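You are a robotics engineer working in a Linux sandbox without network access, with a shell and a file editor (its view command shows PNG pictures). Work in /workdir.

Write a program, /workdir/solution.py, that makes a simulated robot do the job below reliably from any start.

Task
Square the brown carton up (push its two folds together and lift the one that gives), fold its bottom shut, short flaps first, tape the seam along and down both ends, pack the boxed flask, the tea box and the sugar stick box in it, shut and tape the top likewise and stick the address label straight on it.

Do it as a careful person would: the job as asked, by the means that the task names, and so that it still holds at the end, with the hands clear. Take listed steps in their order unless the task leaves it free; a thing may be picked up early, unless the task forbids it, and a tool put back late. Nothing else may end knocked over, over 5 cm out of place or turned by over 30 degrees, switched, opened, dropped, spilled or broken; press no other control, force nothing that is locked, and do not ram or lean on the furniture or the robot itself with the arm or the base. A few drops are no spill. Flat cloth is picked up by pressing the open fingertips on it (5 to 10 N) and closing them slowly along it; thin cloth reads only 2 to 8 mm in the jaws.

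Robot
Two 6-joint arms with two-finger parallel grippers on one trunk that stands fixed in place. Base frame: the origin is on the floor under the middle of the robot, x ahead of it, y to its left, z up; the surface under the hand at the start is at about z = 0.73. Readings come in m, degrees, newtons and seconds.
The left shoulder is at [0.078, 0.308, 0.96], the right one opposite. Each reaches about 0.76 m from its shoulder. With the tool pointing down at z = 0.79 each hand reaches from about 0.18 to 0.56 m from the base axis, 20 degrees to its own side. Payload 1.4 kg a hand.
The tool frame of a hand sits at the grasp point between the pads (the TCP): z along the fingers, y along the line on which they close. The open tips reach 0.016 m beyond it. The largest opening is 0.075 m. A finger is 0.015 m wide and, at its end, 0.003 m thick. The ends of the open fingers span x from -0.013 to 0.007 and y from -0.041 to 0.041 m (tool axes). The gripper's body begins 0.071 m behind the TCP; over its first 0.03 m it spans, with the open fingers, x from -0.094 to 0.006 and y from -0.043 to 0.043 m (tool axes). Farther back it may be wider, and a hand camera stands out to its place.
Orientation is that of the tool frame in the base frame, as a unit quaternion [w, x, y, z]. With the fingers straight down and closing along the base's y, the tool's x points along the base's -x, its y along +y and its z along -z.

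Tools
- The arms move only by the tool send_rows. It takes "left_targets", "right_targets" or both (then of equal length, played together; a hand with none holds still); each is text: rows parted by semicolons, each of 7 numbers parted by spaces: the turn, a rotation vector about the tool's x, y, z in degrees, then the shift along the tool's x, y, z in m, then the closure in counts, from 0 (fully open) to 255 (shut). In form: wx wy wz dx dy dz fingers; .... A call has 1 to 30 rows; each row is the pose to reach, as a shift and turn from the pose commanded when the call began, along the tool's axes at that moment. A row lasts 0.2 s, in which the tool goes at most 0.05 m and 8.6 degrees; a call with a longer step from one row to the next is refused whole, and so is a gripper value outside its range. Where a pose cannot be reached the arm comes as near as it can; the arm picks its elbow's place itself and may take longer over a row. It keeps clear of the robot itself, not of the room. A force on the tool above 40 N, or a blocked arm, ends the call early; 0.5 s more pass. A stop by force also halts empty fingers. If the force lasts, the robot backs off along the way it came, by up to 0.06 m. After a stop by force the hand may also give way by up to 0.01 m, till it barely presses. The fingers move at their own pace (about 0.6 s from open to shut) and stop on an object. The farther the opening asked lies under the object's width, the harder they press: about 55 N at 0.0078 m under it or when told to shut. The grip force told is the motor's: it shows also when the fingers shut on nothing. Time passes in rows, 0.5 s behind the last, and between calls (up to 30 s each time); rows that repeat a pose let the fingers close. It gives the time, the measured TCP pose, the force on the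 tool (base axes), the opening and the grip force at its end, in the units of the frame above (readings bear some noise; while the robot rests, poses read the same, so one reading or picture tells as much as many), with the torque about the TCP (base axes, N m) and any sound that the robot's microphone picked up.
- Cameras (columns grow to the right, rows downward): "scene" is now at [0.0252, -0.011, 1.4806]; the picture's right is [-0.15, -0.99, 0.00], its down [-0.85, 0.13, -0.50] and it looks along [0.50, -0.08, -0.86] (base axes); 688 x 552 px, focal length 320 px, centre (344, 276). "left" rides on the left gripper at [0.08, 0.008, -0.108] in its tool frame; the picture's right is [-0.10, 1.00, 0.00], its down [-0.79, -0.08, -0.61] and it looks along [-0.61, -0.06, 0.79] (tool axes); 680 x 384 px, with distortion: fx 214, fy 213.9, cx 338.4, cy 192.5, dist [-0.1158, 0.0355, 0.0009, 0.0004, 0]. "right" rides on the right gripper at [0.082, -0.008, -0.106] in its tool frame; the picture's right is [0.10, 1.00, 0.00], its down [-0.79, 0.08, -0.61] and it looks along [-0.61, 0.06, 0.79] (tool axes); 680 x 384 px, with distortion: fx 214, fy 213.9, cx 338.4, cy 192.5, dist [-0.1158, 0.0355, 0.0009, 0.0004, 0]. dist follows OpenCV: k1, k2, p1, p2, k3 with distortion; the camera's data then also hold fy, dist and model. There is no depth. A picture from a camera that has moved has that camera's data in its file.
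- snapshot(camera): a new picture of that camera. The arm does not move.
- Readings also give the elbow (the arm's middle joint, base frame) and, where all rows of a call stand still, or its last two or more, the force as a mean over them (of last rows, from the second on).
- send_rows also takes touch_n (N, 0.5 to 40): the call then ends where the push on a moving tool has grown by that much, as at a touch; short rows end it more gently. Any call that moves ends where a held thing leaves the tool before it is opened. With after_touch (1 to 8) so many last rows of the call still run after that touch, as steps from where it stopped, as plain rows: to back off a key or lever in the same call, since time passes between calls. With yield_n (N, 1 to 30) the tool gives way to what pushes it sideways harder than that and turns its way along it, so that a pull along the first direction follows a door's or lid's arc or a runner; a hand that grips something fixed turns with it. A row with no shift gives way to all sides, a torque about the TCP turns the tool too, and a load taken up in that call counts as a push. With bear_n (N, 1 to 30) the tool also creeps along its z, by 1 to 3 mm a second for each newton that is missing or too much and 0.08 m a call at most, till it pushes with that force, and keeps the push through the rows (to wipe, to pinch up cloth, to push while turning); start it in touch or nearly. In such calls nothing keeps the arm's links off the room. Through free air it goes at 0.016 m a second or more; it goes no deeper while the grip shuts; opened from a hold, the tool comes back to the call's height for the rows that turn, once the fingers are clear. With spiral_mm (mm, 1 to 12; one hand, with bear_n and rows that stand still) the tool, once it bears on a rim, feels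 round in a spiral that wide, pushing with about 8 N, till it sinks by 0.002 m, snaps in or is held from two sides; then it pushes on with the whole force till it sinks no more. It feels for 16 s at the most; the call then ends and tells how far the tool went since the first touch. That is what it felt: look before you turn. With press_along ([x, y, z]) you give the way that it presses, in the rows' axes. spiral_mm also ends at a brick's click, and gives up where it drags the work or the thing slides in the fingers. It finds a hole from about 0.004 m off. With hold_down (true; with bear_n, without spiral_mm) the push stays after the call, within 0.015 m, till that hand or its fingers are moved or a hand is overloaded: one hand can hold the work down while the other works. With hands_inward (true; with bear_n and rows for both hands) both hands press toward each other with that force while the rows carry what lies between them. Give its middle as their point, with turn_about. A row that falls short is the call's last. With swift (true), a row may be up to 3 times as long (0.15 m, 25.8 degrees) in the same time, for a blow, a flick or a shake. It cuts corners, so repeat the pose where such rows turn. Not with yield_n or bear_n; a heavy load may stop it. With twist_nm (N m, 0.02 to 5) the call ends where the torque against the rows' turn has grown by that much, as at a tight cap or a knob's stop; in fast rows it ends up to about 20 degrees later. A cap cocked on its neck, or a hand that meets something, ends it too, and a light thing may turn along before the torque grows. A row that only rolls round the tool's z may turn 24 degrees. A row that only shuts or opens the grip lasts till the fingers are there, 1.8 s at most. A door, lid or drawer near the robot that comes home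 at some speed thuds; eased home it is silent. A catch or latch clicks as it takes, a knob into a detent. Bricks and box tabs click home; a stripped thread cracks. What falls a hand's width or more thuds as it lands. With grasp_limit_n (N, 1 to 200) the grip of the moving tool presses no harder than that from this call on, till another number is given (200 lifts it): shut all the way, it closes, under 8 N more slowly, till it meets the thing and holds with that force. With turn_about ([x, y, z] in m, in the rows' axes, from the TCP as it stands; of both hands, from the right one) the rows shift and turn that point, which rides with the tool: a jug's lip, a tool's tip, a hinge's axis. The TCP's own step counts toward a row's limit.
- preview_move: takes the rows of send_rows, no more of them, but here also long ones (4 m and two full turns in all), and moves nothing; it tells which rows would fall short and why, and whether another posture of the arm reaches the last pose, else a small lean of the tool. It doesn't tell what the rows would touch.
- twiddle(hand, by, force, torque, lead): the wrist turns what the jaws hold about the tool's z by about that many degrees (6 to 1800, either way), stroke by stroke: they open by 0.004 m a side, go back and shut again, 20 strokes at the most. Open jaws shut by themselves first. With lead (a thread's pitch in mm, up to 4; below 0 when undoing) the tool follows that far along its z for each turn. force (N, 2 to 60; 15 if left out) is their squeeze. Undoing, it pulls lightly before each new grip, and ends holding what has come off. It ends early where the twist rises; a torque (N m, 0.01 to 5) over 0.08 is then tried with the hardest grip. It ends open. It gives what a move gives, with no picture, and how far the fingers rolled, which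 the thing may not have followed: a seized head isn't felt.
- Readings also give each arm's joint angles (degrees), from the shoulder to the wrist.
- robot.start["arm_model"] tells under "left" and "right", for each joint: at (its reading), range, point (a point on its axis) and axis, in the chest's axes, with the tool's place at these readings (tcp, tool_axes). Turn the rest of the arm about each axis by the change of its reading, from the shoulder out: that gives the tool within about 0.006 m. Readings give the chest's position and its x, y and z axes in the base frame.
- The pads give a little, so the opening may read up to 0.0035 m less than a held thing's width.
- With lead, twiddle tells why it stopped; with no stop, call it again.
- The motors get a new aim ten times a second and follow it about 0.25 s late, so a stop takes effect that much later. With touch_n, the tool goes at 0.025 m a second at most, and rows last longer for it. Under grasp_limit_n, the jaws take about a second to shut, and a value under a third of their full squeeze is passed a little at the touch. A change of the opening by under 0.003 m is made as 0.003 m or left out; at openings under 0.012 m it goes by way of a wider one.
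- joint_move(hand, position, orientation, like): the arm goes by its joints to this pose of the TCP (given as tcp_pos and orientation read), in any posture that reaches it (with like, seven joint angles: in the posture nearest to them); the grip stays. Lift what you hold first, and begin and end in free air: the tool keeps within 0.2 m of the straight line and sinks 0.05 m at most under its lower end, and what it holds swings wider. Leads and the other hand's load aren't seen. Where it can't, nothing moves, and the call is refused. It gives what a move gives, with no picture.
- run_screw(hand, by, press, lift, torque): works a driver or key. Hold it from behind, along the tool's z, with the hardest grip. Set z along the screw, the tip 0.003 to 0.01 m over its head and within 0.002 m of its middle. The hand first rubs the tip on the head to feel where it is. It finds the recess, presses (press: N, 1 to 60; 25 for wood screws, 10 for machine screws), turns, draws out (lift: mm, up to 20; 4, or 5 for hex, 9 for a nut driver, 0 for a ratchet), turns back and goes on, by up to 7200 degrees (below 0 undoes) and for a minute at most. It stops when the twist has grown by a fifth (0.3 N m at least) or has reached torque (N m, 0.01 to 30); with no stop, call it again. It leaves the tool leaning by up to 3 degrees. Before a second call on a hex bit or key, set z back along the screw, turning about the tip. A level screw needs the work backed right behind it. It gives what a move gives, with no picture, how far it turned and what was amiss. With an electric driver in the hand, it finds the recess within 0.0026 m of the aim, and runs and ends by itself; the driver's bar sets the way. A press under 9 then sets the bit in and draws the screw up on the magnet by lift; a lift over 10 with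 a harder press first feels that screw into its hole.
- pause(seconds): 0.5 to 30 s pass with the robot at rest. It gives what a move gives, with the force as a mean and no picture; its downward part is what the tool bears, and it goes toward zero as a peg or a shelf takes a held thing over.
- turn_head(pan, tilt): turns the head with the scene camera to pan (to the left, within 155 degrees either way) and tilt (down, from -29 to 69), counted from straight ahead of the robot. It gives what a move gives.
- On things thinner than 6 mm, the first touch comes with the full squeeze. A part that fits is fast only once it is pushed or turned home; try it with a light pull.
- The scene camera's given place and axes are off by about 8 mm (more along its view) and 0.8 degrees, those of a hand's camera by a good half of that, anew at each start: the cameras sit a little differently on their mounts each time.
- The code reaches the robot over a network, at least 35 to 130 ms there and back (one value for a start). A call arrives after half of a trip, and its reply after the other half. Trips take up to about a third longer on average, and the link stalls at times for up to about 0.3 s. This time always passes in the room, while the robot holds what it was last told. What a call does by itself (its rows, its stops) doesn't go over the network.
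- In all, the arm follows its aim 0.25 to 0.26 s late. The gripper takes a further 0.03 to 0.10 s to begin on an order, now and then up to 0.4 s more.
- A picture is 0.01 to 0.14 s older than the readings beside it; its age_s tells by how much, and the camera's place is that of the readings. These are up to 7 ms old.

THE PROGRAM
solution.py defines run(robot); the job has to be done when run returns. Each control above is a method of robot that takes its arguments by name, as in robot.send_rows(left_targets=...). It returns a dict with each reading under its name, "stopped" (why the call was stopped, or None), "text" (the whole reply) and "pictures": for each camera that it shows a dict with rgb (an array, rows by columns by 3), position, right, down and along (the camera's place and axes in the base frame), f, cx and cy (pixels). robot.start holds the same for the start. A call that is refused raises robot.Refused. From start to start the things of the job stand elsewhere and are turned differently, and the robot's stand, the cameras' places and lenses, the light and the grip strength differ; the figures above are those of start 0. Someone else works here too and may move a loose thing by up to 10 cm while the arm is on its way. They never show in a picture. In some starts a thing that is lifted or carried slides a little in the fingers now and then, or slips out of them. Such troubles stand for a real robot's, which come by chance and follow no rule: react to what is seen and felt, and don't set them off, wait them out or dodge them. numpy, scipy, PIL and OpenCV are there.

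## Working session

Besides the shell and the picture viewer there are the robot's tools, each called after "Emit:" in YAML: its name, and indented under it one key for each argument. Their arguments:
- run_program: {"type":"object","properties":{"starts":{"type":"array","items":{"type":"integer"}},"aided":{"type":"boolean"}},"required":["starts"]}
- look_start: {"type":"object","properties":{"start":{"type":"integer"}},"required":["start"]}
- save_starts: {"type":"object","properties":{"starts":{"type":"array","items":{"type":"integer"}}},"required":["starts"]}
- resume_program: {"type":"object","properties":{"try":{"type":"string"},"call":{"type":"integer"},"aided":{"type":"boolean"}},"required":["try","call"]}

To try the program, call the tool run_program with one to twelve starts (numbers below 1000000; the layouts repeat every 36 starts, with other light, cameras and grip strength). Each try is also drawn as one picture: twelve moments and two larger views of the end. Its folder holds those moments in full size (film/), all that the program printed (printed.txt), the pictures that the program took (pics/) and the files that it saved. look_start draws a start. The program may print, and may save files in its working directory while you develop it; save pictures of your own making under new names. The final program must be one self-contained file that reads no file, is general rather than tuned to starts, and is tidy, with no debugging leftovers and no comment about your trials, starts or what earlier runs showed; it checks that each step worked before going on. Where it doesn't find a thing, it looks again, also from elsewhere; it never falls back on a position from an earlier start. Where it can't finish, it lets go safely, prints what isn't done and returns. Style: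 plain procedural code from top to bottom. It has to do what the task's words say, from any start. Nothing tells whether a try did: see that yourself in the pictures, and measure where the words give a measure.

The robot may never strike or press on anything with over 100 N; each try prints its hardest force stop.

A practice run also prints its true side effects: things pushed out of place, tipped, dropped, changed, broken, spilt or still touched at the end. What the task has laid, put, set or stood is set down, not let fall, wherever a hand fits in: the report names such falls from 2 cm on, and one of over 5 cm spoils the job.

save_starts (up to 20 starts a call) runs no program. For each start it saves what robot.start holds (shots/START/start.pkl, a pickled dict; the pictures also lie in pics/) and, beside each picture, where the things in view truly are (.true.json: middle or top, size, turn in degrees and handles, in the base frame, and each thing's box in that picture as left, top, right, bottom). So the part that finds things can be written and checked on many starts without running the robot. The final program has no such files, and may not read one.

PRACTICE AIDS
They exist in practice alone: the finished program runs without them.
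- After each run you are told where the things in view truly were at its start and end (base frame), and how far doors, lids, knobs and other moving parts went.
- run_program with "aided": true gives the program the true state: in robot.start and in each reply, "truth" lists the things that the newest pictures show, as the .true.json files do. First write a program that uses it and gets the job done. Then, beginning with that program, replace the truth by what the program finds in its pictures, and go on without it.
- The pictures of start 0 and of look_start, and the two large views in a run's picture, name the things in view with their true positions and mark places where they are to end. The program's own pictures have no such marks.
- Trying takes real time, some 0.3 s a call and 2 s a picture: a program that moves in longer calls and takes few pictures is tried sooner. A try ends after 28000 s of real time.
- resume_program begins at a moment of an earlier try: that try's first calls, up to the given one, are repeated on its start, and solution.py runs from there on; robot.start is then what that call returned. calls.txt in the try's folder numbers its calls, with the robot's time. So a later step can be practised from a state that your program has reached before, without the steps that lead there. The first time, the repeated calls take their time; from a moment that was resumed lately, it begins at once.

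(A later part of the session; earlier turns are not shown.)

```bash
cd /workdir; sed -n 1,430p src/2_vision.py
```

```text
# ---------------------------------------------------------------- pictures

# Colours are logarithms of red/green and blue/green, counted from the table's.
NEUTRAL = (0.18, -0.13)
BROWN = (0.38, -0.43)
ORANGE = (0.6, -0.83)
PLATE = block((0.039, 0, 0.87), (0.238, 0.856, 0))
FINGERS = [np.array(part) / 1000 for part in (
    [[5.6, -38.3, 16], [4.2, -41.2, 16], [-6.1, -37.5, 13.6], [-39.5, -37.5, -32.6], [7, -43.9, -12.8]],
    [[-39.5, -37.5, -32.6], [7, -43.9, -12.8], [7, -64.1, -61.7]],
    [[5, 37.7, 16], [4.8, 40.1, 16], [-7.4, 37.5, 14.9], [-39.7, 37.5, -36], [7, 43.9, -13.2]],
    [[-39.7, 37.5, -36], [7, 43.9, -13.2], [7, 59.4, -50.5], [7, 59.5, -70]])]


def project(view, points):
    d = (points - view["position"]) @ view["axes"]
    return view["middle"] + view["f"] * d[..., :2] / np.maximum(d[..., 2:], 0.02)


def on_level(view, pixels, z):
    rays = np.c_[(pixels - view["middle"]) / view["f"], np.ones(len(pixels))] @ view["axes"].T
    return view["position"] + rays * (z - view["position"][2]) / rays[:, 2:]


def corrected(view, error):
    """The view of a camera that is shifted and turned on its mount."""
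    return dict(view, position=view["position"] + view["axes"] @ error[:3], axes=view["axes"] @ Rotation.from_rotvec(error[3:]).as_matrix())


def carried(view, old, new):
    """The view of a camera that rides along from one pose of the tool to another."""
    R = new[1] @ old[1].T
    return dict(view, position=new[0] + R @ (view["position"] - old[0]), axes=R @ view["axes"])


def develop(picture, camera):
    """A picture without distortion and its colours, where the robot's readings place it."""
    rgb = np.asarray(picture["rgb"])
    if picture.get("dist") is not None:
        lens = np.array([[picture["f"], 0, picture["cx"]], [0, picture["fy"], picture["cy"]], [0, 0, 1]])
        rgb = cv2.undistort(rgb, lens, np.array(picture["dist"], float))
    light = np.log(cv2.GaussianBlur(rgb.astype(np.float32), (0, 0), 0.7) + 1)
    colour = np.dstack([light[..., 0] - light[..., 1], light[..., 2] - light[..., 1], light[..., 1]])
    if camera not in STATE["table colour"]:
        bright = colour[colour[..., 2] > np.percentile(colour[..., 2], 30)]
        blueness = bright[:, 1] - bright[:, 0]
        STATE["table colour"][camera] = np.median(bright[blueness > np.percentile(blueness, 95) - 0.08], axis=0)
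    return {"rgb": rgb, "colour": colour - STATE["table colour"][camera], "f": picture["f"], "position": np.array(picture["position"]),
            "axes": np.column_stack([picture[k] for k in ("right", "down", "along")]),
            "middle": np.array([picture["cx"], picture["cy"]]) - 0.5, "print": 7 if camera == "scene" else 31}


def look(camera="scene"):
    """A new picture, from where the camera truly is, with the parts marked that the robot hides."""
    picture = STATE["robot"].snapshot(camera=camera)["pictures"][camera]
    view = corrected(develop(picture, camera), STATE["mount"][camera])
    if camera in HANDS:
        view = carried(view, read_pose(camera), pose(camera))
    arms = np.zeros(view["rgb"].shape[:2], np.uint8)
    for hand in HANDS:
        middles, radii = present_body(hand)
        middles, radii = np.vstack([middles, np.linspace(root(hand), middles[0], 6)]), np.r_[radii, np.full(6, 0.06)]
        for pixel, depth, radius in zip(project(view, middles), (middles - view["position"]) @ view["axes"][:, 2], radii):
            if depth > 0.05:
                cv2.circle(arms, (int(pixel[0]), int(pixel[1])), int(view["f"] * (radius + 0.02) / depth), 1, -1)
    grey = (distance(view, NEUTRAL) < 0.13) | (view["colour"][..., 2] < -1.6)
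    solid = cv2.morphologyEx((grey * arms).astype(np.uint8), cv2.MORPH_OPEN, np.ones((4, 4)))
    if camera == "scene":
        solid |= outline(view, [PLATE])
    return dict(view, hidden=cv2.dilate(solid, np.ones((5, 5))) > 0)


def distance(view, colour):
    return np.hypot(view["colour"][..., 0] - colour[0], view["colour"][..., 1] - colour[1])


def tinted(view, colour):
    """Evidence for a colour: +1 on it, -1 on the table and on grey, NaN on other colours and behind the arms."""
    length = np.hypot(*colour)
    along = view["colour"][..., :2] @ colour / length
    aside = view["colour"][..., :2] @ (colour[1], -colour[0]) / length
    other = (np.abs(aside) > 0.16 + 0.1 * length) & (distance(view, NEUTRAL) > 0.13)
    evidence = np.where(distance(view, NEUTRAL) < 0.06, -1, np.clip(2 * along / length - 1, -1, 1))
    return np.where(other | view["hidden"], np.nan, evidence).astype(np.float32)


def without_print(evidence, width):
    """Evidence for a convex thing with the print and the glare on it left out; these may cut it by this width."""
    patches = cv2.morphologyEx(cv2.morphologyEx((evidence > 0).astype(np.uint8), cv2.MORPH_OPEN, np.ones((3, 3))), cv2.MORPH_CLOSE, np.ones((width, width)))
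    for contour in cv2.findContours(patches, cv2.RETR_EXTERNAL, cv2.CHAIN_APPROX_SIMPLE)[0]:
        hull = cv2.convexHull(contour)
        if cv2.contourArea(hull) < 1.7 * cv2.contourArea(contour):
            cv2.fillConvexPoly(patches, hull, 1)
    return np.where((cv2.erode(patches, np.ones((5, 5))) > 0) & ~(evidence > 0.5), 0.5, evidence)


def in_front(view, points):
    return ((points - view["position"]) @ view["axes"][:, 2]).min() > 0.03


def outline(view, parts):
    mask = np.zeros(view["rgb"].shape[:2], np.uint8)
    for part in parts:
        if in_front(view, part):
            cv2.fillConvexPoly(mask, cv2.convexHull(np.round(16 * project(view, part)).astype(np.int32)), 1, shift=4)
    return mask


def edge_points(view, parts, evidence, reach):
    """Where the evidence steps down near the outline of the parts: the two corners of each edge, the place between
    them, the outward direction and the pixel."""
    uv, first, spots = project(view, np.concatenate(parts)), 0, [np.zeros((0, 3))]
    for part in parts:
        hull = first + cv2.convexHull(uv[first:first + len(part)].astype(np.float32), returnPoints=False)[:, 0]
        first += len(part)
        for i, j in zip(hull, np.roll(hull, -1)) if in_front(view, part) else ():
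            count = min(int(np.linalg.norm(uv[j] - uv[i]) / 2.5), 60)
            spots.append(np.c_[np.full(count, i), np.full(count, j), (np.arange(count) + 0.5) / max(count, 1)])
    i, j, part = np.concatenate(spots).T
    i, j, part = i.astype(int), j.astype(int), part[:, None]
    along = (uv[j] - uv[i]) / np.linalg.norm(uv[j] - uv[i], axis=1)[:, None]
    out = along[:, ::-1] * [1, -1]
    at = uv[i] + part * (uv[j] - uv[i])
    outer = map_coordinates(outline(view, parts), (at + 1.8 * out).T[::-1], order=0, cval=1) == 0
    i, j, part, along, out, at = (a[outer] for a in (i, j, part, along, out, at))
    offsets = np.arange(-reach - 2, reach + 2.1, 0.25)
    across = at[:, None] + offsets[:, None] * out[:, None]
    line = np.mean([map_coordinates(evidence, (across + k * along[:, None]).T[::-1], order=1, cval=np.nan).T for k in (-1, 0, 1)], axis=0)
    step = np.nan_to_num(sum(line[:, 8 - k:len(offsets) - 8 - k] - line[:, 8 + k:len(offsets) - 8 + k] for k in (2, 4, 6, 8)) / 8)
    best = (step * (1 - 0.3 * (offsets[8:-8] / reach) ** 2)).argmax(1)
    keep = (step.max(1) > 0.3) & (best > 0) & (best < step.shape[1] - 1)
    return [a[keep] for a in (i, j, part, out, at + offsets[8 + best][:, None] * out)]


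def fit(scenes, guess, spread, reaches=(10, 6, 3, 2)):
    """Moves a model till its outline lies on the steps of the evidence. scenes(x) gives, for each picture, the view,
    the model's convex parts and the evidence. Returns x and how many points of the outline agree with it."""
    x, spread = np.array(guess, float), np.array(spread, float)
    for reach in reaches:
        found = [edge_points(*scene, reach) for scene in scenes(x)]

        def misfit(x):
            gaps = []
            for (view, parts, _), (i, j, part, out, at) in zip(scenes(x), found):
                uv = project(view, np.concatenate(parts))
                gaps.append(((uv[i] + part * (uv[j] - uv[i]) - at) * out).sum(1))
            return np.concatenate(gaps)

        gaps, step = misfit(x), np.zeros(len(x))
        slopes = np.column_stack([(misfit(x + 0.01 * change) - gaps) / 0.01 for change in np.diag(spread)])
        for scale in (1, 0.5, 0.25, 0.25, 0.25):
            weights = 1 / (1 + ((gaps + slopes @ step) / (scale * reach)) ** 2) / max(reach, 3) ** 2
            step = -np.linalg.solve(slopes.T * weights @ slopes + np.eye(len(x)), slopes.T * weights @ gaps + (x - guess) / spread)
        x = x + step * spread
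    return x, int((np.abs(gaps + slopes @ step) < 1).sum())


def climb(view, model, evidence, guess, spread):
    """Shifts a model till it covers as much of the evidence as it can. Returns what it covers and its parameters."""
    evidence, reluctance = np.nan_to_num(evidence), 3 + 0.001 * outline(view, model(guess)).sum()

    def cover(x):
        mask = outline(view, model(x))
        left, top, width, height = cv2.boundingRect(mask)
        window = np.s_[top:top + height, left:left + width]
        return (evidence[window] * mask[window]).sum() - reluctance * (((x - guess) / spread) ** 2).sum()

    x = np.array(guess, float)
    best = cover(x)
    for scale in (1, 0.5, 0.25, 0.12):
        for _ in range(8):
            before = best
            for change in np.vstack([np.diag(spread), -np.diag(spread)]) * scale:
                score = cover(x + change)
                if score > best:
                    best, x = score, x + change
            if best == before:
                break
    return best, x


def locate(view, model, evidence, guesses, spread):
    """The parameters of a model that suit a picture best, and how well they do: 1 for a whole and sharp match."""
    spread = np.array(spread, float)
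    x = max((climb(view, model, evidence, np.array(guess, float), spread) for guess in guesses), key=lambda found: found[0])[1]
    x = fit(lambda x: [(view, model(x), evidence)], x, spread)[0]
    mask = outline(view, model(x))
    width = int(np.sqrt(mask.sum()) / 8) * 2 + 5
    band = np.ones((width, width))
    inside, around = evidence[mask > cv2.erode(mask, band)], evidence[cv2.dilate(mask, band) > mask]
    if min(np.isfinite(inside).sum() - 0.2 * len(inside), np.isfinite(around).sum() - 0.15 * len(around)) <= 0:
        return x, 0.0
    return x, (np.nanmean(inside) - np.nanmean(around)) / 2


def blobs(view, evidence, z, count=2):
    """Where the largest patches of evidence lie over the table, taken to be at the height z."""
    mask = cv2.morphologyEx((np.nan_to_num(evidence) > 0).astype(np.uint8), cv2.MORPH_CLOSE, np.ones((5, 5)))
    _, _, stats, middles = cv2.connectedComponentsWithStats(cv2.morphologyEx(mask, cv2.MORPH_OPEN, np.ones((3, 3))))
    spots = on_level(view, middles[1:], z)[np.argsort(-stats[1:, cv2.CC_STAT_AREA]), :2]
    near, left = STATE["edges"]
    return spots[(spots[:, 0] > near - 0.05) & (spots[:, 0] < 1.05) & (spots[:, 1] < left + 0.05) & (spots[:, 1] > -0.9)][:count]


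# ---------------------------------------------------------------- the things

BOXES = {"flask": ((0.17, 0.054, 0.054), (-0.13, 0.07)), "tea": ((0.115, 0.052, 0.042), (-0.27, -0.46)), "sugar": ((0.11, 0.045, 0.035), (0.63, 0.07))}
ROLL = np.array([[0.033 + 0.055 * cos(a), 0.0075 + 0.055 * sin(a), w] for a in range(0, 360, 20) for w in (-0.024, 0.024)])
GUN = [ROLL, block((-0.09, -0.018, 0), (0.126, 0.022, 0.03))]
LABEL = block((-0.026, 0, 0.075), (0.114, 0.076, 0))
LEAFLET = np.array([[-0.0965, -0.21, 0], [-0.0965, 0.21, 0], [0.06, -0.21, 0.265], [0.06, 0.21, 0.265]])
FLAT = [np.array([[u + du, v, np.interp(v, (0.035, 0.203), (0.0135, 0.0055))] for du in (0, 0.091) for v in strip])
        for u in (-0.1365, -0.0455, 0.0455) for strip in ((0.203, 0.12), (0.12, 0.035), (0.035, -0.045), (-0.045, -0.125), (-0.125, -0.203))]


def shape(name, view):
    """A thing's parts in its own frame, the evidence for it in a picture, its size and the yaws at which to look for it."""
    light = np.where(view["hidden"], np.nan, view["colour"][..., 2])
    if name in BOXES:
        size, colour = BOXES[name]
        size = THINGS[name][2] if name in THINGS else size
        return [block((0, 0, size[2] / 2), size)], without_print(tinted(view, colour), view["print"]), size, range(0, 180, 45)
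    if name == "gun":
        warm = np.maximum(view["colour"][..., :2] @ (1.0, -1.0) - 0.3, 2 * view["colour"][..., 0] - 1.2)
        warm = np.where(np.isnan(light) | (distance(view, BROWN) < 0.12), np.nan, np.clip(3 * warm - 1.5, -1, 1))
        return [part + 0.029 * Z for part in GUN], warm, (0.307, 0.125, 0.058), range(0, 360, 45)
    if name == "feeder":
        grey = (distance(view, (0.08, -0.04)) < 0.2) & (view["colour"][..., 0] > -0.06)
        dark = np.where(grey & ~view["hidden"], np.clip(-2.5 * light - 1.2, -1, 1), -1)
        between = cv2.morphologyEx(cv2.morphologyEx((dark > 0).astype(np.uint8), cv2.MORPH_OPEN, np.ones((2, 2))), cv2.MORPH_CLOSE, np.ones((35, 35)))
        dark = np.where(distance(view, NEUTRAL) < 0.12, np.where(between, 1, np.nan), dark)
        return [block((0, 0, 0.0375), (0.118, 0.12, 0.075)), LABEL], dark, (0.156, 0.12, 0.075), (-20, 20)
    if name == "leaflet":
        white = np.where(distance(view, NEUTRAL) < 0.1, np.clip(8 * light - 2.4, -1, 1), -1)
        return [LEAFLET], without_print(np.where(np.isnan(light), np.nan, white), 31), (0.193, 0.42, 0.265, 30), (-15, 15)
    return FLAT, tinted(view, BROWN), (0.273, 0.413, 0.014), (-20, 20)


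def locate_handle(view):
    """The place of a gun that doesn't lie on its side plate, going by its red handle, and how well that is seen."""
    orange = (distance(view, ORANGE) < 0.15).astype(np.float32)
    red = np.where(view["hidden"] | (orange > 0), np.nan, np.clip(4 * view["colour"][..., 0] - 3.4, -1, 1))
    guesses = [(*spot, yaw) for spot in blobs(view, red, TABLE + 0.029) for yaw in range(0, 180, 45)]
    if not guesses:
        return None, 0
    x, match = locate(view, lambda x: posed([block(0.029 * Z, (0.116, 0.028, 0.028))], *x), red, guesses, (0.02, 0.02, 12))
    yaw = max((x[2], x[2] + 180), key=lambda yaw: orange[outline(view, posed([block((0.12, 0, 0.05), 0.1)], *x[:2], yaw)) > 0].sum())
    return (*(x[:2] + turn(Z, yaw)[:2, :2] @ (0.095, 0.018)), yaw), match


def find(name, view):
    """Looks for a thing near where it was, then anywhere on the table, and notes its place. Returns how well it is seen, or 0."""
    parts, evidence, size, yaws = shape(name, view)
    spread = (0.02, 0.02, 12)
    x, match = None, 0
    if name in THINGS:
        centre, yaw, _ = THINGS[name]
        x, match = locate(view, lambda x: posed(parts, *x), evidence, [(*centre[:2], yaw)], spread)
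    if match < 0.6:
        guesses = [(*spot, yaw) for spot in blobs(view, evidence, TABLE + size[2] / 2) for yaw in yaws]
        if guesses:
            x, match = max((x, match), locate(view, lambda x: posed(parts, *x), evidence, guesses, spread), key=lambda found: found[1])
    if name == "gun":
        STATE["gun flat"] = match > 0.62
        if not STATE["gun flat"]:
            x, match = max((x, match), locate_handle(view), key=lambda found: found[1])
    if match < 0.5:
        return 0
    THINGS[name] = (on_table(*x[:2]), wrap(x[2]), size)
    return match


def find_edges(view):
    """The x of the table's near edge and the y of its left edge."""
    blue = ((distance(view, (0, 0)) < 0.07) & (view["colour"][..., 2] > -0.45)).astype(np.uint8)
    _, labels, stats, _ = cv2.connectedComponentsWithStats(cv2.morphologyEx(blue, cv2.MORPH_OPEN, np.ones((3, 3))))
    areas = np.r_[0, stats[1:, cv2.CC_STAT_AREA]]
    spots = on_level(view, np.argwhere(areas[labels] > 0.15 * areas.max())[:, ::-1], TABLE)
    STATE["edges"] = np.percentile(spots[:, 0], 0.5), np.percentile(spots[:, 1], 99.7)


def survey(*needed):
    """Notes anew where the needed things are; where one isn't seen, looks again with the hands aside and the head turned."""
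    for pan in (None, -10, 15, -35):
        if pan is not None:
            rest(*[hand for hand in HANDS if not ARMS[hand]["held"] and not ARMS[hand]["way"][3].any()])
            STATE["robot"].turn_head(pan=pan, tilt=62)
        view = look()
        needed = [name for name in needed if not find(name, view)]
        if pan is not None:
            STATE["robot"].turn_head(pan=-10, tilt=62)
        if not needed:
            return
    raise Trouble("can't find the " + " and the ".join(needed))


def glance():
    """Notes things that have clearly been moved. The arms may hide too much of them to tell more."""
    view = look()
    for name, before in list(THINGS.items()):
        if name in (*BOXES, "gun") and find(name, view) and np.linalg.norm(THINGS[name][0] - before[0]) < 0.025:
            THINGS[name] = before


# ---------------------------------------------------------------- the carton

# A standing carton's yaw points to its far long wall; a lying one's along its flaps, from the near ones to the far ones.
RIM = {"bottom up": 0.187, "upright": 0.105}
LYING = {"lying": (0.273, 0.247, 0.177), "on end": (0.193, 0.177, 0.247)}
FLAP = 0.085
OPEN, SHUT = (0, 0, 0, 0), (90, 90, 90, 90)


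def carton_parts(form, shear, folds):
    """The walls and the upper flaps (left, near, right, far), which are folded inward by these angles."""
    if form in LYING:
        walls = block((0, 0, LYING[form][2] / 2), LYING[form])
        return [walls + np.outer(walls[:, 2], sin(shear) * Y + (cos(shear) - 1) * Z)]
    rim = np.array([[x, y + x * sin(shear), RIM[form]] for x, y in ((0.0885, 0.1235), (-0.0885, 0.1235), (-0.0885, -0.1235), (0.0885, -0.1235))])
    parts = [np.vstack([rim, rim * [1, 1, 0]])]
    for a, b, fold in zip(rim, np.roll(rim, -1, axis=0), folds):
        edge = FLAP * (cos(fold) * Z + sin(fold) * np.cross(Z, b - a) / np.linalg.norm(b - a))
        parts.append(np.array([a, b, a + edge, b + edge]))
    return parts


def carton_at(form, place, folds=OPEN):
    size = LYING[form] if form in LYING else (0.177, 0.247, RIM[form] + 0.004 + FLAP * cos(min(*folds, 90)))
    return on_table(*place[0][:2]), place[1], size


def note_carton(form, place, folds=OPEN):
    THINGS["carton"] = carton_at(form, place, folds)
    STATE.update(form=form, folds=np.array(folds, float))


def on_rim(form, place):
    return on_table(*place[0][:2]) + RIM.get(form, 0) * Z, place[1]


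def drawings(view):
    """The colours of the leaflet's drawings of cartons; NaN elsewhere."""
    leaflet = outline(view, posed([LEAFLET], *THINGS["leaflet"][0][:2], THINGS["leaflet"][1]))
    return np.where(cv2.dilate(leaflet * (tinted(view, BROWN) > 0), np.ones((5, 5)))[..., None] > 0, view["colour"], np.nan)


def match_carton(view, form, folds, wide):
    """How well the carton is seen in this form, near where it was or anywhere, and its place, shear and folds."""
    evidence, shears = np.where(np.isnan(STATE["drawings"][..., 0]), tinted(view, BROWN), np.nan), (0, -35, -65) if form == "lying" else (0,)
    guesses = [(*THINGS["carton"][0][:2], THINGS["carton"][1], 0, *folds)] if "carton" in THINGS else []
    if wide:
        guesses += [(*(spot - 0.085 * sin(shear) * heading(yaw + 90)[:2]), yaw, shear, *folds) for shear in shears for yaw in range(-60, 91, 30)
                    for spot in blobs(view, evidence, TABLE + 0.1, 1)]
    if not guesses:
        return 0, form, None
    spread = (0.02, 0.02, 12, 2 if "bottom taped" in DONE else 15 if form == "lying" else 5, 4, 4, 4, 4)
    x, match = locate(view, lambda x: posed(carton_parts(form, x[3], x[4:]), *x[:3]), evidence, guesses, spread)
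    x[2] = wrap(x[2], 180) if form in LYING else wrap(x[2] - 30, 180) + 30
    return match, form, x


def accept_carton(match, form, x):
    check(match > 0.65, "the carton isn't seen")
    note_carton(form, (x[:2], x[2]), x[4:])
    STATE["shear"] = x[3]
    return on_rim(form, THINGS["carton"])


def find_carton(folds=None):
    """Looks for the carton, whose flaps should stand at `folds`, where it should be and then anywhere.
    Returns the middle of its rim (of its footprint while it lies) and its yaw."""
    folds = STATE["folds"] if folds is None else folds
    found = match_carton(look(), STATE["form"], folds, False)
    if found[0] < 0.72:
        found = match_carton(look(), STATE["form"], folds, True)
    return accept_carton(*found)


def confirm_carton():
    """Makes sure that the carton is still where it was when the hands set out, unless the arms hide too much of it."""
    name, view = "flat" if "flat" in THINGS else "carton", look()
    centre, yaw, size = before = THINGS[name]
    if view["hidden"][outline(view, posed([block(size[2] / 2 * Z, size)], *centre[:2], yaw)) > 0].mean() > 0.65:
        return
    if name == "flat":
        match, now, THINGS[name] = find(name, view), THINGS[name], before
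    else:
        match, _, x = match_carton(view, STATE["form"], STATE["folds"], False)
        now = x[:2], x[2]
    check(match > 0.55 and apart((centre[:2], yaw), (now[0][:2], now[1])) < 0.02, "the carton was moved")


def sprung_back():
    """The angles at which the upper flaps stand when they are let go."""
    return np.maximum(0.58 * (STATE["bent"] - 12.6), 0)


def plausible(view, match, form, x):
    """A match of the outline counts less if the top has the wrong shade: a face is bright, an open carton is dark inside."""
    if x is None:
        return 0
    corners = np.vstack(posed(carton_parts(form, x[3], x[4:]), *x[:3]))
    top = outline(view, [corners[corners[:, 2] > corners[:, 2].max() - 0.03]])
    bright = (view["colour"][..., 2][top > 0] > -0.3).sum() / (top.sum() + 1)
    return match - 0.5 * abs(bright - (1 if form in LYING or x[4:].min() > 45 else 0.15)) + 0.02 * (form == STATE["form"])


def recognise_carton():
    """Finds out how the carton stands after it was tipped, or after something went wrong."""
    if STATE["bent"].any():
        forms = [(STATE["form"], sprung_back())] + [(STATE["form"], SHUT)] * int(STATE["bent"].min() >= 90)
    elif "bottom taped" in DONE:
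        forms = [("upright", OPEN)] + [("bottom up", SHUT), ("on end", OPEN)] * (not DONE & set(BOXES))
    else:
        forms = [("lying", OPEN)] + [("bottom up", OPEN)] * (STATE["form"] != "flat")
    view = look()
    found = max((match_carton(view, form, folds, True) for form, folds in forms), key=lambda found: plausible(view, *found))
    if STATE["form"] in ("flat", "lying") and find("flat", view) > max(found[0] - 0.05, 0.65):
        THINGS.pop("carton", None)
        STATE["form"] = "flat"
    else:
        accept_carton(*found)
        THINGS.pop("flat", None)
        STATE["sealed"] = STATE["bent"].any() and STATE["folds"].min() > 75


# ---------------------------------------------------------------- calibration

LOOKS = {"left": [((0.30, 0.12, 0.90), (-25, 85, 0)), ((0.42, 0.10, 0.88), (-40, 60, 0)), ((0.40, 0.20, 0.90), (20, 75, 0)),
                  ((0.42, 0.05, 0.90), (-75, 35, 50)), ((0.42, 0.05, 0.90), (-60, 30, -60))],
```

```bash
cd /workdir; cat src/5_close.py
```

```text
# ---------------------------------------------------------------- folding the flaps

# A `box` is the middle of the standing carton's rim and its yaw. Places on it are counted along the seam toward the hand's
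# own end, across it toward the far wall, and up from the rim.
LAST = 72


def at_box(hand, box, place, toe, lean, spin=0, width=0.0, spot=(0.003, 0, 0.016), push=(0, 0, 0), twist=0.0):
    """The hand's `spot` at a place on the box; the tool points down, toed toward the middle and leant toward the far wall."""
    centre, yaw = box
    axes = np.column_stack([SIDE[hand] * heading(yaw + 90), heading(yaw), Z])
    R = turn(Z, yaw) @ turn(Y, -lean) @ turn(X, -SIDE[hand] * toe) @ tool(spin, 90)
    point = centre + axes @ place
    return way(point - R @ spot, R, width, axes @ push, point, -twist * heading(yaw + 90))


def on_short_flap(hand, box, up, width, pull=0.0):
    return at_box(hand, box, (0.1218, -0.01, up), 0, 35, 0, width, push=(pull, 0, 0))


def behind_short_flap(hand, box, angle, radius, push=0.0, off=0.004):
    """The inner finger on the outside of a short flap that is folded by `angle`."""
    place = (0.1218 + off * cos(angle) - radius * sin(angle), -0.01, radius * cos(angle) + off * sin(angle) - 0.0045)
    return at_box(hand, box, place, 0, 35, 0, WIDE, (0.003, -SIDE[hand] * 0.0395, 0.016), (-push * cos(angle), 0, -push * sin(angle)))


def on_long_flap(box, side, angle, width=0.0, down=4.0, twist=0.45, out=0.0, rise=0.0):
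    """The left hand pinching the end of the far (1) or near (-1) long flap, which is folded by `angle`."""
    place = (0.09 + out, side * (0.085 - 0.062 * sin(angle) + 0.002 * cos(angle)), 0.062 * cos(angle) + 0.002 * sin(angle) + rise)
    return at_box("left", box, place, 68 if side > 0 else 62, side * angle, -90, width, push=(0, 0, -down), twist=side * twist)


def edge_on(box, place, toe, lean, down=0.0, back=0.0):
    """The right hand with the long edge of its shut fingers underneath, along the seam."""
    return at_box("right", box, place, toe, lean, -90, spot=(-0.013, 0, 0.016), push=(0, -back, -down))


def on_far_flap(box, up, down=0.0):
    return edge_on(box, (0.01, 0.022, up), 32, np.interp(up, (0.02, 0.1), (0, 12)), down, 0.2 * down)


def across(box, up, down=0.0, along=-0.02):
    """The right hand's long edge across the seam."""
    R, seam = tool(box[1], 46), box[0] + (0.004 + up) * Z + along * heading(box[1] + 90)
    return way(seam + 0.035 * heading(box[1]) - R @ [-0.013, 0, 0.016], R, 0.0, -down * Z, seam)


def astride(box, up, down=0.0, out=0.0):
    """The left hand with a fingertip on each long flap. It pushes a little along the seam, too, which spares its wrist."""
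    return at_box("left", box, (0.095 + out, 0, up), 45, 0, -90, 0.044, (0.007, 0, 0.016), (-down / 6, 0, -down))


def pinching_ease(box, things):
    return min(ease(hand, [on_short_flap(hand, box, 0.125, 0.06), on_short_flap(hand, box, 0.055, 0, 3)], things) for hand in HANDS)


def folding_ease(box, things):
    short = [[on_short_flap(hand, box, 0.125, 0.06), behind_short_flap(hand, box, 0, 0.11, 0, 0.02), behind_short_flap(hand, box, 115, 0.054, 7)] for hand in HANDS]
    left = [on_long_flap(box, 1, 0, 0.06, 0, 0, 0.06, 0.03), on_long_flap(box, 1, LAST), on_long_flap(box, -1, LAST)]
    right = [edge_on(box, (-0.058, -0.02, 0.12), 38, 15), edge_on(box, (-0.058, -0.036, -0.016), 38, 3, 5), on_far_flap(box, 0.006, 8)]
    return min(ease("left", short[0] + left, things), ease("right", short[1] + right, things))


def bend(flaps, angle):
    """Notes how far flaps, by their numbers, have been folded at the most."""
    STATE["bent"][flaps] = np.maximum(STATE["bent"][flaps], angle)


def square_by_short_flaps(box, goal):
    """Pulls the carton square between both hands and sets it in place."""
    def pinch(box, *stage):
        return lambda hand: on_short_flap(hand, box, *stage)

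    for hand in HANDS:
        travel(hand, pinch(box, 0.125, 0.06)(hand))
    confirm_carton()
    both(pinch(box, 0.11, 0.06), pinch(box, 0.055, 0.06), speed=0.08)
    both(pinch(box, 0.055, 0), grasp_limit_n=15)
    check(all(opening(hand) > 0.0015 for hand in HANDS), "a short flap isn't in the jaws")
    both(*[pinch(blend(box, goal, part), 0.057, 0, 3) for part in (0.25, 0.5, 0.75, 1)], speed=0.07, spin=25)
    note_carton(STATE["form"], goal)
    both(pinch(goal, 0.057, 0), pinch(goal, 0.057, 0.04), pinch(goal, 0.057, 0.04), pinch(goal, 0.105, 0.04), speed=0.08)


def fold_short_flaps():
    """Folds the short flaps past level, so that they stay mostly down."""
    form, box = STATE["form"], find_carton()

    def fold(*stage):
        return lambda hand: behind_short_flap(hand, box, *stage)

    if not STATE["bent"].any():
        square_by_short_flaps(box, on_rim(form, PLAN["shut " + form]))
        box = on_rim(form, PLAN["shut " + form])
    else:
        for hand in HANDS:
            travel(hand, fold(0, 0.115, 0, 0.02)(hand))
    both(fold(0, 0.115, 0, 0.02), fold(0, 0.072, 0, 0.02), speed=0.1)
    bend([0, 2], 90)
    both(*[fold(angle, 0.068, 3) for angle in (0, 15, 30)], fold(45, 0.068, 3.5), fold(60, 0.063, 4), fold(75, 0.056, 5), fold(90, 0.052, 5), speed=0.06)
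    both(fold(125 if form == "bottom up" else 115, 0.054, 7), speed=0.05)
    check(all(lag(hand)[2] < 0.025 for hand in HANDS), "a short flap doesn't go down")
    bend([0, 2], 118)
    both(fold(90, 0.052, 2), fold(60, 0.06), fold(18, 0.13), speed=0.08)
    note_carton(form, box, sprung_back())


def pinch_long_flap(box, side, angle, out=0.0):
    move("left", on_long_flap(box, side, angle, 0.06, 0, 0, 0.05, 0.01), on_long_flap(box, side, angle, 0.06, 0, 0, out), speed=0.08)
    move("left", on_long_flap(box, side, angle, 0, 0, 0, out), grasp_limit_n=50)
    check(opening("left") > 0.0012, "a long flap isn't in the jaws")


def steer(box, goal, *hold):
    """Slides and turns the carton by its pinched near flap."""
    move("left", *[on_long_flap(blend(box, goal, part), -1, *hold) for part in np.linspace(0.1, 1, 10)], speed=0.06, spin=20)


def steer_back():
    """Takes a half-shut carton back to where its flaps are folded, if it stands elsewhere."""
    form, box, near = STATE["form"], find_carton(), sprung_back()[1]
    goal = on_rim(form, PLAN["shut " + form])
    if apart(box, goal) > 0.04:
        travel("left", on_long_flap(box, -1, near, 0.06, 0, 0, 0.06, 0.03))
        pinch_long_flap(box, -1, near, -0.005)
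        steer(box, goal, near, 0, 1, 0, -0.005)
        note_carton(form, goal, sprung_back())
        move("left", *[on_long_flap(goal, -1, near, 0.03, 0, 0, out) for out in (0, 0, 0.06)], speed=0.08)
        rest("left")


def roll_long_flap(box, side, angles, out=0.0):
    move("left", *[on_long_flap(box, side, angle, 0, 2 if side < 0 and angle < 50 else 4, out=out) for angle in angles], speed=0.05, spin=20)
    bend([2 + side], angles[-1] - skew("left"))
    check(skew("left") < 15, "a long flap doesn't go down")


def fold_long_flaps():
    """Rolls the far flap over the short ones while the right hand holds these down, then the near one. The left hand keeps hold of that."""
    form, box, (_, near, _, far) = STATE["form"], find_carton(), sprung_back()
    travel("left", on_long_flap(box, 1, far, 0.06, 0, 0, 0.06, 0.03))
    travel("right", edge_on(box, (-0.058, -0.02, 0.12), 38, 15) if near < 15 else edge_on(box, (0.01, -0.02, 0.12), 34, 12))
    confirm_carton()
    if near < 15:
        move("right", edge_on(box, (-0.05, -0.03, 0.08), 42, 6), edge_on(box, (-0.05, -0.036, 0.06), 46, 3), speed=0.08, grasp_limit_n=200)
        trim("right")
        move("right", edge_on(box, (-0.066, -0.036, 0.045), 48, 3), edge_on(box, (-0.066, -0.036, 0.01), 40, 3, 3),
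             edge_on(box, (-0.058, -0.036, -0.016), 38, 3, 5), speed=0.05)
        check(lag("right")[2] < 0.015, "the short flaps don't go down")
    pinch_long_flap(box, 1, far)
    roll_long_flap(box, 1, np.linspace(far, 52, 5)[1:])
    untrim("right")
    if near < 15:
        move("right", edge_on(box, (-0.04, -0.036, 0.06), 38, 6), edge_on(box, (0.01, -0.02, 0.11), 34, 12), speed=0.08)
    roll_long_flap(box, 1, (55, 64, LAST))
    move("right", on_far_flap(box, 0.1), on_far_flap(box, 0.04), speed=0.1)
    follow({"right": [on_far_flap(box, 0.022), on_far_flap(box, 0.016, 7)],
            "left": [on_long_flap(box, 1, LAST), on_long_flap(box, 1, LAST, 0, 1, 0.1)]}, speed=0.05)
    move("left", *[on_long_flap(box, 1, LAST, 0.014, 0, 0, out) for out in (0, 0, 0.06)], speed=0.08)
    move("right", on_far_flap(box, 0.006, 8), speed=0.05)
    bend([3], 90)
    box = find_carton((90, near, 90, 86))
    move("left", on_long_flap(box, 1, 0, 0.06, 0, 0, 0.06, 0.02), on_long_flap(box, -1, near, 0.06, 0, 0, 0.06, 0.01), speed=0.1)
    pinch_long_flap(box, -1, near, -0.005)
    roll_long_flap(box, -1, np.linspace(near, LAST, 7)[1:], -0.005)
    move("right", on_far_flap(box, 0.03, 2), edge_on(box, (0.1, 0, 0.13), 20, 25), speed=0.08)
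    note_carton(form, box, (90, LAST, 90, 84))
    return box


def hold_shut(box):
    """Turns the carton by its near flap to where it is taped, and changes the left hand's hold to one on top of both flaps."""
    form = STATE["form"]
    goal = on_rim(form, PLAN["tape " + form])
    held = blend(box, goal, 1.07 if form == "upright" else 1)
    steer(box, held, LAST + 5, 0, 2)
    note_carton(form, goal, (90, LAST, 90, 84))
    box = find_carton()
    travel("right", across(box, 0.09))
    move("right", across(box, 0.03), speed=0.08, grasp_limit_n=200)
    trim("right")
    follow({"right": [across(box, 0.02), across(box, 0.016, 8)],
            "left": [on_long_flap(held, -1, LAST), on_long_flap(held, -1, LAST, 0, 1, 0.1)]}, speed=0.06)
    move("left", *[on_long_flap(held, -1, LAST, 0.014, 0, 0, 0, 0.005)] * 2, on_long_flap(held, -1, LAST, 0.014, 0, 0, 0.045, 0.02), speed=0.08)
    move("right", across(box, 0, 13), speed=0.06)
    box = find_carton((90, 75, 90, 90))
    move("left", astride(box, 0.05, 0, 0.06), astride(box, 0.04), astride(box, 0.012), speed=0.1)
    follow({"left": [astride(box, 0.004), astride(box, 0.004, 15)], "right": [across(box, 0, 13), across(box, 0)]}, speed=0.05)
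    bend([1], 90)
    untrim("right")
    move("right", across(box, 0.06), speed=0.1)
    rest("right")
    check(lag("left")[2] < 0.01, "the long flaps don't lie flat")
    return find_carton(SHUT)


# ---------------------------------------------------------------- taping

ROLLER = np.array([0.1415, -0.0505, 0.029])
LOOSE_TAPE = np.array([[x, y, z] for x, y in ((0.075, 0.04), (0.06, 0.03), (0.15, -0.042), (0.14, -0.055)) for z in (0.005, 0.053)])
WALL = 0.1355


def rolling(box, along, up, tilt, ahead=0.0, down=0.0, aside=0.0, grasp=FOR_TAPING):
    """The gun upright with its roller over the seam, nose down but for `tilt`, pushing ahead along the seam and down."""
    centre, yaw = box
    forward_way = heading(yaw + 90)
    nose = -cos(tilt) * Z - sin(tilt) * forward_way
    axes = np.column_stack([nose, np.cross(-heading(yaw), nose), -heading(yaw)])
    roller = centre + along * forward_way + aside * heading(yaw) + (0.004 + up) * Z
    return holding(grasp, roller - axes @ ROLLER, axes, push=ahead * forward_way - down * Z, at=ROLLER)


def roller_on(box):
    """Where the roller is along the seam, beside it and over the shut flaps."""
    _, spot, grip = ARMS["right"]["grasp"]
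    across, along, up = (point_of("right", (ROLLER - spot) @ grip) - box[0]) @ turn(Z, box[1])
    return along, across, up - 0.004


def steadying(box, up, down=0.0):
    """The left hand on the taped far flap, clear of the gun."""
    R, tip = tool(box[1] - 142, 43), box[0] + turn(Z, box[1]) @ [0.058, -0.008, 0.004 + up]
    return way(tip - R @ [-0.013, 0, 0.016], R, 0.0, -down * Z, tip)


def beside(box):
    return at_box("left", box, (0.1, 0.15, 0.06), 45, 0, -90)


def taping_ease(box, things):
    gun = [rolling(box, *stage) for stage in ((-0.17, -0.04, 0), (-WALL, -0.06, 0, 6), (0.02, 0.012, 20, 1, 6), (WALL, -0.06, 45, -6),
                                              (WALL, -0.06, 25, -6), (0.14, 0.01, 45), (0.16, 0.04, 15))]
    left = [on_long_flap(box, -1, LAST + 5), on_long_flap(box, -1, LAST, 0.014, 0, 0, 0.045, 0.02), astride(box, 0.05, 0, 0.06),
            astride(box, 0.004, 15), beside(box), steadying(box, 0.05), steadying(box, 0, 15)]
    between = min(arms_apart(steadying(box, 0, 15), rolling(box, *stage)) for stage in ((0.1, 0.012, 42, 1, 6), (0.14, 0.01, 45, 1, 5)))
    return min(ease("right", gun, things, cover(FOR_TAPING)), ease("right", [across(box, 0.09), across(box, 0, 13)], things),
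               ease("left", left, things), (between - 0.035) / 0.03)


def roll(box, *stages, speed=0.05):
    """Takes the roller through stages and steers it back toward the seam. Tells whether tape was heard to unwind."""
    move("right", *[rolling(box, *stage, aside=STATE["aside"], grasp=ARMS["right"]["grasp"]) for stage in stages], speed=speed)
    STATE["aside"] = np.clip(STATE["aside"] - 0.6 * roller_on(box)[1], -0.015, 0.015)
    return "rip" in str(STATE["last"].get("heard"))


def note_slip():
    """Sees how the gun has slid and turned in the fingers, and allows for that from now on."""
    view, (p, R) = look(), pose("right")
    drawn = np.linalg.norm((view["colour"] - STATE["drawings"])[..., :2], axis=-1) < 0.12
    parts, evidence = shape("gun", dict(view, hidden=drawn | view["hidden"] & (distance(view, NEUTRAL) < 0.25)))[:2]

    def grasp(slip):
        return "gun", HANDLE + [slip[0], 0, slip[1]], turn(Y, slip[2]) @ FOR_TAPING[2]

    def model(slip):
        _, spot, grip = grasp(slip)
        return [p + (part - spot) @ grip @ R.T for part in parts + [LOOSE_TAPE]]

    slip, match = locate(view, model, evidence, [np.zeros(3)], (0.002, 0.008, 5))
    if match > 0.5:
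        ARMS["right"]["grasp"] = grasp(slip)
        check(abs(slip[2]) < 14, "the gun has slid too far in the fingers")


def start_strip(box):
    """Takes the gun and rolls it up the first end wall, while the left hand keeps the flaps shut. Returns where the roller met that wall."""
    for _ in range(4):
        try:
            pick_up("right", FOR_TAPING, THINGS["gun"][1])
            travel("right", rolling(box, -0.17, -0.04, 0))
            note_slip()
            move("right", rolling(box, -0.155, -0.06, 0, grasp=ARMS["right"]["grasp"]), speed=0.06)
            trim("right")
            STATE["aside"] = 0.0
            heard = [roll(box, (-WALL, -0.06, 0), (-WALL, -0.06, 0, 6), speed=0.04)]
            wall = roller_on(box)[0]
            heard.append(roll(box, (wall, -0.025, 2, 6, -1.5), speed=0.04))
            if any(heard):
                return wall
            roll(box, (-WALL, -0.04, 0), (-0.17, -0.04, 0))
            raise Trouble("the tape doesn't take hold")
        except Trouble as trouble:
            print("Starting the strip: %s." % trouble)
            move("left", astride(box, 0.004, 15))
            let_go("right")
            rest("right")
            ready_gun()
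    raise Trouble("the strip can't be started")


def mount_edge(box, wall):
    """Pushes the roller up the first wall till it slips over the edge, and sets it on the flaps."""
    for up in np.arange(-0.005, 0.04, 0.005):
        roll(box, (wall, up, 5, 5, -1.5), speed=0.04)
        if roller_on(box)[0] > wall + 0.014:
            break
    along, _, up = roller_on(box)
    along = max(along - 0.004, wall + 0.024)
    roll(box, (along, up, 8, 1, 1), (along, 0.012, 8, 0.5, 7), speed=0.06)
    return along


def run_strip(box, wall):
    """Rolls the strip on along the seam and down the other end wall, and cuts it."""
    along = mount_edge(box, wall)
    while along > wall - 0.01 and roller_on(box)[0] > wall + 0.02:
        along -= 0.006
        roll(box, (along, 0.012, 8, 0, 6))
    if roller_on(box)[2] < -0.005:
        roll(box, (wall, -0.025, 5), (wall, -0.025, 5, 5))
        mount_edge(box, wall)
    roll(box, (-0.06, 0.012, 8, 1, 6))
    roll(box, (-0.02, 0.012, 10, 1, 7))
    check(roller_on(box)[2] > -0.012, "the roller isn't on the seam")
    move("left", astride(box, 0.004), astride(box, 0.04, 0, 0.02), beside(box), speed=0.1)
    lead = 0.0
    for along, tilt in ((0.02, 20), (0.06, 32), (0.1, 42)):
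        roll(box, (along - lead, 0.012, tilt, 1, 6), speed=0.06)
        lead += roller_on(box)[0] - along
    move("left", steadying(box, 0.05), steadying(box, 0.01), speed=0.1)
    move("left", steadying(box, 0, 15), speed=0.08)
    end_strip(box, along - lead)
    untrim("right")
    move("left", steadying(box, 0), steadying(box, 0.04), beside(box), speed=0.1)


def end_strip(box, start):
    """Drops the roller over the last edge, rolls it up that wall nearly to the edge and down again, and cuts the tape."""
    for highest in (-0.019, -0.028):
        for along in np.arange(start + 0.01, 0.18, 0.01):
            if roller_on(box)[2] > -0.008:
                roll(box, (along, 0.01, 45, 1, 5))
        roll(box, (0.14, -0.04, 45), (WALL, -0.04, 45, -6))
        wall, _, height = roller_on(box)
        for up in np.arange(-0.034, 0, 0.006):
            if roller_on(box)[2] < highest:
                roll(box, (WALL, up, 45, -6), speed=0.04)
        if roller_on(box)[0] > wall - 0.005 and roller_on(box)[2] < -0.005:
            break
    low = np.clip(-0.1 - height, -0.075, -0.055)
    roll(box, (WALL, low, 45, -6, 1), speed=0.04)
    roll(box, (WALL, low, 25, -6), speed=0.04)
    roll(box, (0.145, -0.055, 27), (0.16, -0.03, 25), speed=0.06)
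    roll(box, (0.16, 0.04, 15), speed=0.06)


def bare_length(view, box, path):
    """How much of a path over the carton, given along the seam and up from the rim at every 2 mm, shows bare card."""
    points = box[0] + np.array([along * heading(box[1] + 90) + up * Z for along, up in path])
    red = np.array([map_coordinates(view["colour"][..., 0], project(view, points + aside * heading(box[1])).T[::-1], order=1)
                    for aside in (-0.01, 0, 0.01, -0.045, 0.045)])
    return 0.002 * ((red.min(0) > 0.75 * BROWN[0]) & (red[:3].mean(0) < red[3:].mean(0) + 0.055)).sum()


def before_first_wall(box):
    """A way from which the right hand's camera sees the end wall that faces away from the robot."""
    ways = [way(box[0] + turn(Z, box[1]) @ place, tool(box[1] + swing, pitch, roll), WIDE) for place, swing, pitch, roll in (
        ((0, -0.2, 0.04), 0, 20, 0), ((0, -0.2, 0.08), -15, 35, -45), ((-0.05, -0.23, 0.04), -15, 20, 0), ((-0.1, -0.2, 0.08), -15, 20, -45))]
    return max(ways, key=lambda option: ease("right", [option], obstacles()))


def missing_tape():
    """How much of the seam and of the end walls' upper part is seen without tape."""
    box, down = find_carton(SHUT), np.arange(0, -0.04, -0.002)
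    missing = bare_length(look(), box, [(along, 0.004) for along in np.arange(-0.135, 0.1235, 0.002)] + [(0.1235, up) for up in down])
    travel("right", before_first_wall(box))
    missing += bare_length(look("right"), box, [(-0.1235, up) for up in down])
    rest("right")
    return missing


def ready_gun():
    """Lays the gun so that it can be taken with the hand's camera toward its nose."""
    survey("gun")
    for _ in range(3):
        if not STATE["gun flat"] or grasp_ease("right", FOR_TAPING, THINGS["gun"], obstacles("gun")) < 0.3 or apart(THINGS["gun"], PLAN["gun"]) > 0.08:
            shift_gun(PLAN["gun"])


def hold_sealed():
    """Sets the left hand on flaps that a strip with gaps already holds."""
    form = STATE["form"]
    box = slide_to(PLAN["tape " + form])
    travel("left", astride(box, 0.04))
    move("left", astride(box, 0.004), astride(box, 0.004, 15), speed=0.06)
    return find_carton(SHUT)


def well_taped():
    return missing_tape() < (0.009 if STATE["strips"] < 4 else 0.025)


def shut_and_tape(end):
    prepare("gun")
    if not STATE["sealed"] or not well_taped():
        ready_gun()
        if STATE["bent"].max() < 100:
            fold_short_flaps()
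        elif not STATE["sealed"]:
            steer_back()
        box = hold_sealed() if STATE["sealed"] else hold_shut(fold_long_flaps())
        run_strip(box, start_strip(box))
        STATE["strips"] += 1
        put_down("right", PLAN["gun"])
        rest(*HANDS)
        check(well_taped(), "the tape has a gap")
    DONE.add(end + " taped")
    if end == "bottom":
        STATE.update(bent=np.zeros(4), sealed=False, strips=0)


def return_gun():
    survey("gun")
    shift_gun(PLAN["gun back"])
    (centre, yaw, _), place = THINGS["gun"], STATE["gun place"]
    check(STATE["gun flat"] and np.linalg.norm(centre - place[0]) < 0.042 and abs(wrap(yaw - place[1])) < 25, "the gun isn't back in its place")
    DONE.add("gun back")
```

```bash
cd /workdir; cat src/9_run.py; cat dev/ns2.py; cat dev/sl.py; cat dev/S.py
```

```text
# ---------------------------------------------------------------- the job

STEPS = [("find the things", get_bearings, lambda: "bearings" in DONE),
         ("square the carton", square_carton, lambda: STATE["form"] != "flat" and (STATE["form"] != "lying" or STATE["shear"] > -22)),
         ("stand it bottom up", stand_bottom_up, lambda: STATE["form"] not in ("flat", "lying")),
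         ("shut and tape the bottom", lambda: shut_and_tape("bottom"), lambda: "bottom taped" in DONE),
         ("lay it on its end", lay_on_end, lambda: STATE["form"] in ("on end", "upright")),
         ("stand it upright", stand_upright, lambda: STATE["form"] == "upright"),
         ("pack the flask", lambda: pack("flask"), lambda: "flask" in DONE),
         ("pack the tea", lambda: pack("tea"), lambda: "tea" in DONE),
         ("pack the sugar", lambda: pack("sugar"), lambda: "sugar" in DONE),
         ("shut and tape the top", lambda: shut_and_tape("top"), lambda: "top taped" in DONE),
         ("put the gun back", return_gun, lambda: "gun back" in DONE),
         ("stick the label on", stick_label, lambda: "label" in DONE)]
ATTEMPTS = 6


def begin(robot):
    for record in (STATE, THINGS, PLAN, DONE):
        record.clear()
    STATE.update({"robot": robot, "last": robot.start, "table colour": {}, "mount": {camera: np.zeros(6) for camera in ("scene", *HANDS)},
                  "form": "flat", "folds": OPEN, "bent": np.zeros(4), "sealed": False, "strips": 0})
    THINGS.update(unseen=(on_table(0.6, -0.2), 0, (0.8, 1.4, 0.08)), leaflet=(on_table(0.7, -0.2), 0, (0.2, 0.8, 0.27)))
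    for hand in HANDS:
        ARMS[hand] = {"offset": np.zeros(6), "shift": np.zeros(3), "trim": np.zeros(6), "held": [], "aim": read_pose(hand), "adrift": False}
        ARMS[hand].update(way=way(*read_pose(hand), WIDE), home=joints(hand))


def stand_back():
    """Frees both hands and takes them aside."""
    for action in (let_go, rest, let_go, rest):
        for hand in HANDS:
            try:
                if not at_rest(hand):
                    action(hand)
            except (Trouble, STATE["robot"].Refused) as trouble:
                print("Drawing the %s hand back: %s." % (hand, trouble))


def run(robot):
    begin(robot)
    attempts, upset = {name: 0 for name, _, _ in STEPS}, False
    while True:
        to_do = [(name, step) for name, step, done in STEPS if not done()]
        if not to_do:
            print("The carton is packed, taped and labelled.")
            return
        name, step = to_do[0]
        if attempts[name] == ATTEMPTS:
            print("Not done: %s." % ", ".join(name for name, _ in to_do))
            return
        try:
            if upset and "bearings" in DONE:
                recognise_carton()
            else:
                step()
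                attempts[name] += 1
            upset = False
        except (Trouble, robot.Refused) as trouble:
            print("Trying to %s: %s." % (name, trouble))
            attempts[name] += 1
            upset = True
            stand_back()
from S import *
import sys,re
from multiprocessing import Pool
def one(d):
    out=[]; L=open(d+"/log.txt").read()
    c0=int(re.findall(r"\n(\d+) \d+s +survey",L)[0])+1
    for call in re.findall(r"\n(\d+) \d+s +SLIP",L):
        N=mod(); replay(N,f"{d}/dbg/look_{c0:03d}.pkl"); dr=N.drawings(N.look())
        cam,truth=replay(N,f"{d}/dbg/look_{int(call):03d}.pkl"); N.STATE["drawings"]=dr; lo=N.locate; res=[]
        N.locate=lambda *a:(res.append(lo(*a)),res[-1])[1]
        try: N.note_slip()
        except N.Trouble: pass
        N.locate=lo; t=truth.get("gun"); p,R=N.pose("right"); _,spot,grip=N.ARMS["right"]["grasp"]; ax=R@grip.T
        e=p+ax@(0.029*N.Z-spot)-t["centre"]; yaw=N.THINGS["carton"][1]
        out.append("%.2f s%.1f dt%.1f a%d"%(res[0][1],res[0][0][2],np.degrees(np.arccos(ax[2,2]))-t["tilt"],1000*e@N.heading(yaw)))
    return d[8:]+" "+" | ".join(out)
for r in Pool(2).imap(one,sorted(glob.glob("../runs/10[12]_*"))): print(r)
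from S import *
import sys
for a in sys.argv[1:]:
    run,call=a.split(":"); N=mod(); replay(N,f"../runs/{run}/dbg/look_{int(call):03d}.pkl")
    d=N.STATE["drawings"]
    if d.ndim==2: N.STATE["drawings"]=np.where(d[...,None],np.zeros(3),np.nan)
    v=N.look(); print(a,N.STATE["bent"].round(),end=" ")
    for f in (N.sprung_back(),N.SHUT):
        m=N.match_carton(v,N.STATE["form"],f,True); print("| %.2f %.2f"%(m[0],N.plausible(v,*m)),m[2][4:].round(),end=" ")
    print(round(N.find("gun",v),2),N.STATE["gun flat"],N.THINGS.get("gun",[0,0])[:2])
"""offline access to the source"""
import types, glob, pickle, json, cv2, numpy as np
from cam import load
from V import sheet, draw
def source(): return "".join(open(f).read() for f in sorted(glob.glob("/workdir/src/[0-9]_*.py")))
def mod():
    N = types.ModuleType("N"); exec(compile(source(), "src", "exec"), N.__dict__); return N
class Still:
    """a robot that shows given pictures"""
    def __init__(s, last, files): s.start = last; s.files = files
    def snapshot(s, camera): return dict(s.start, pictures={camera: load(s.files[camera])})
    def turn_head(s, **k): pass
def replay(N, file):
    camera, picture, state, truth = pickle.load(open(file, "rb")); st, arms, things, plan, *done = pickle.loads(state); N.DONE.clear(); N.DONE.update(*done)
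    picture = dict(picture, rgb=cv2.imdecode(picture["rgb"], 1))
    class R:
        def snapshot(s, camera): return {"pictures": {camera: picture}}
    for d, new in ((N.STATE, st), (N.ARMS, arms), (N.THINGS, things), (N.PLAN, plan)): d.clear(); d.update(new)
    N.STATE["robot"] = R(); return camera, truth
```

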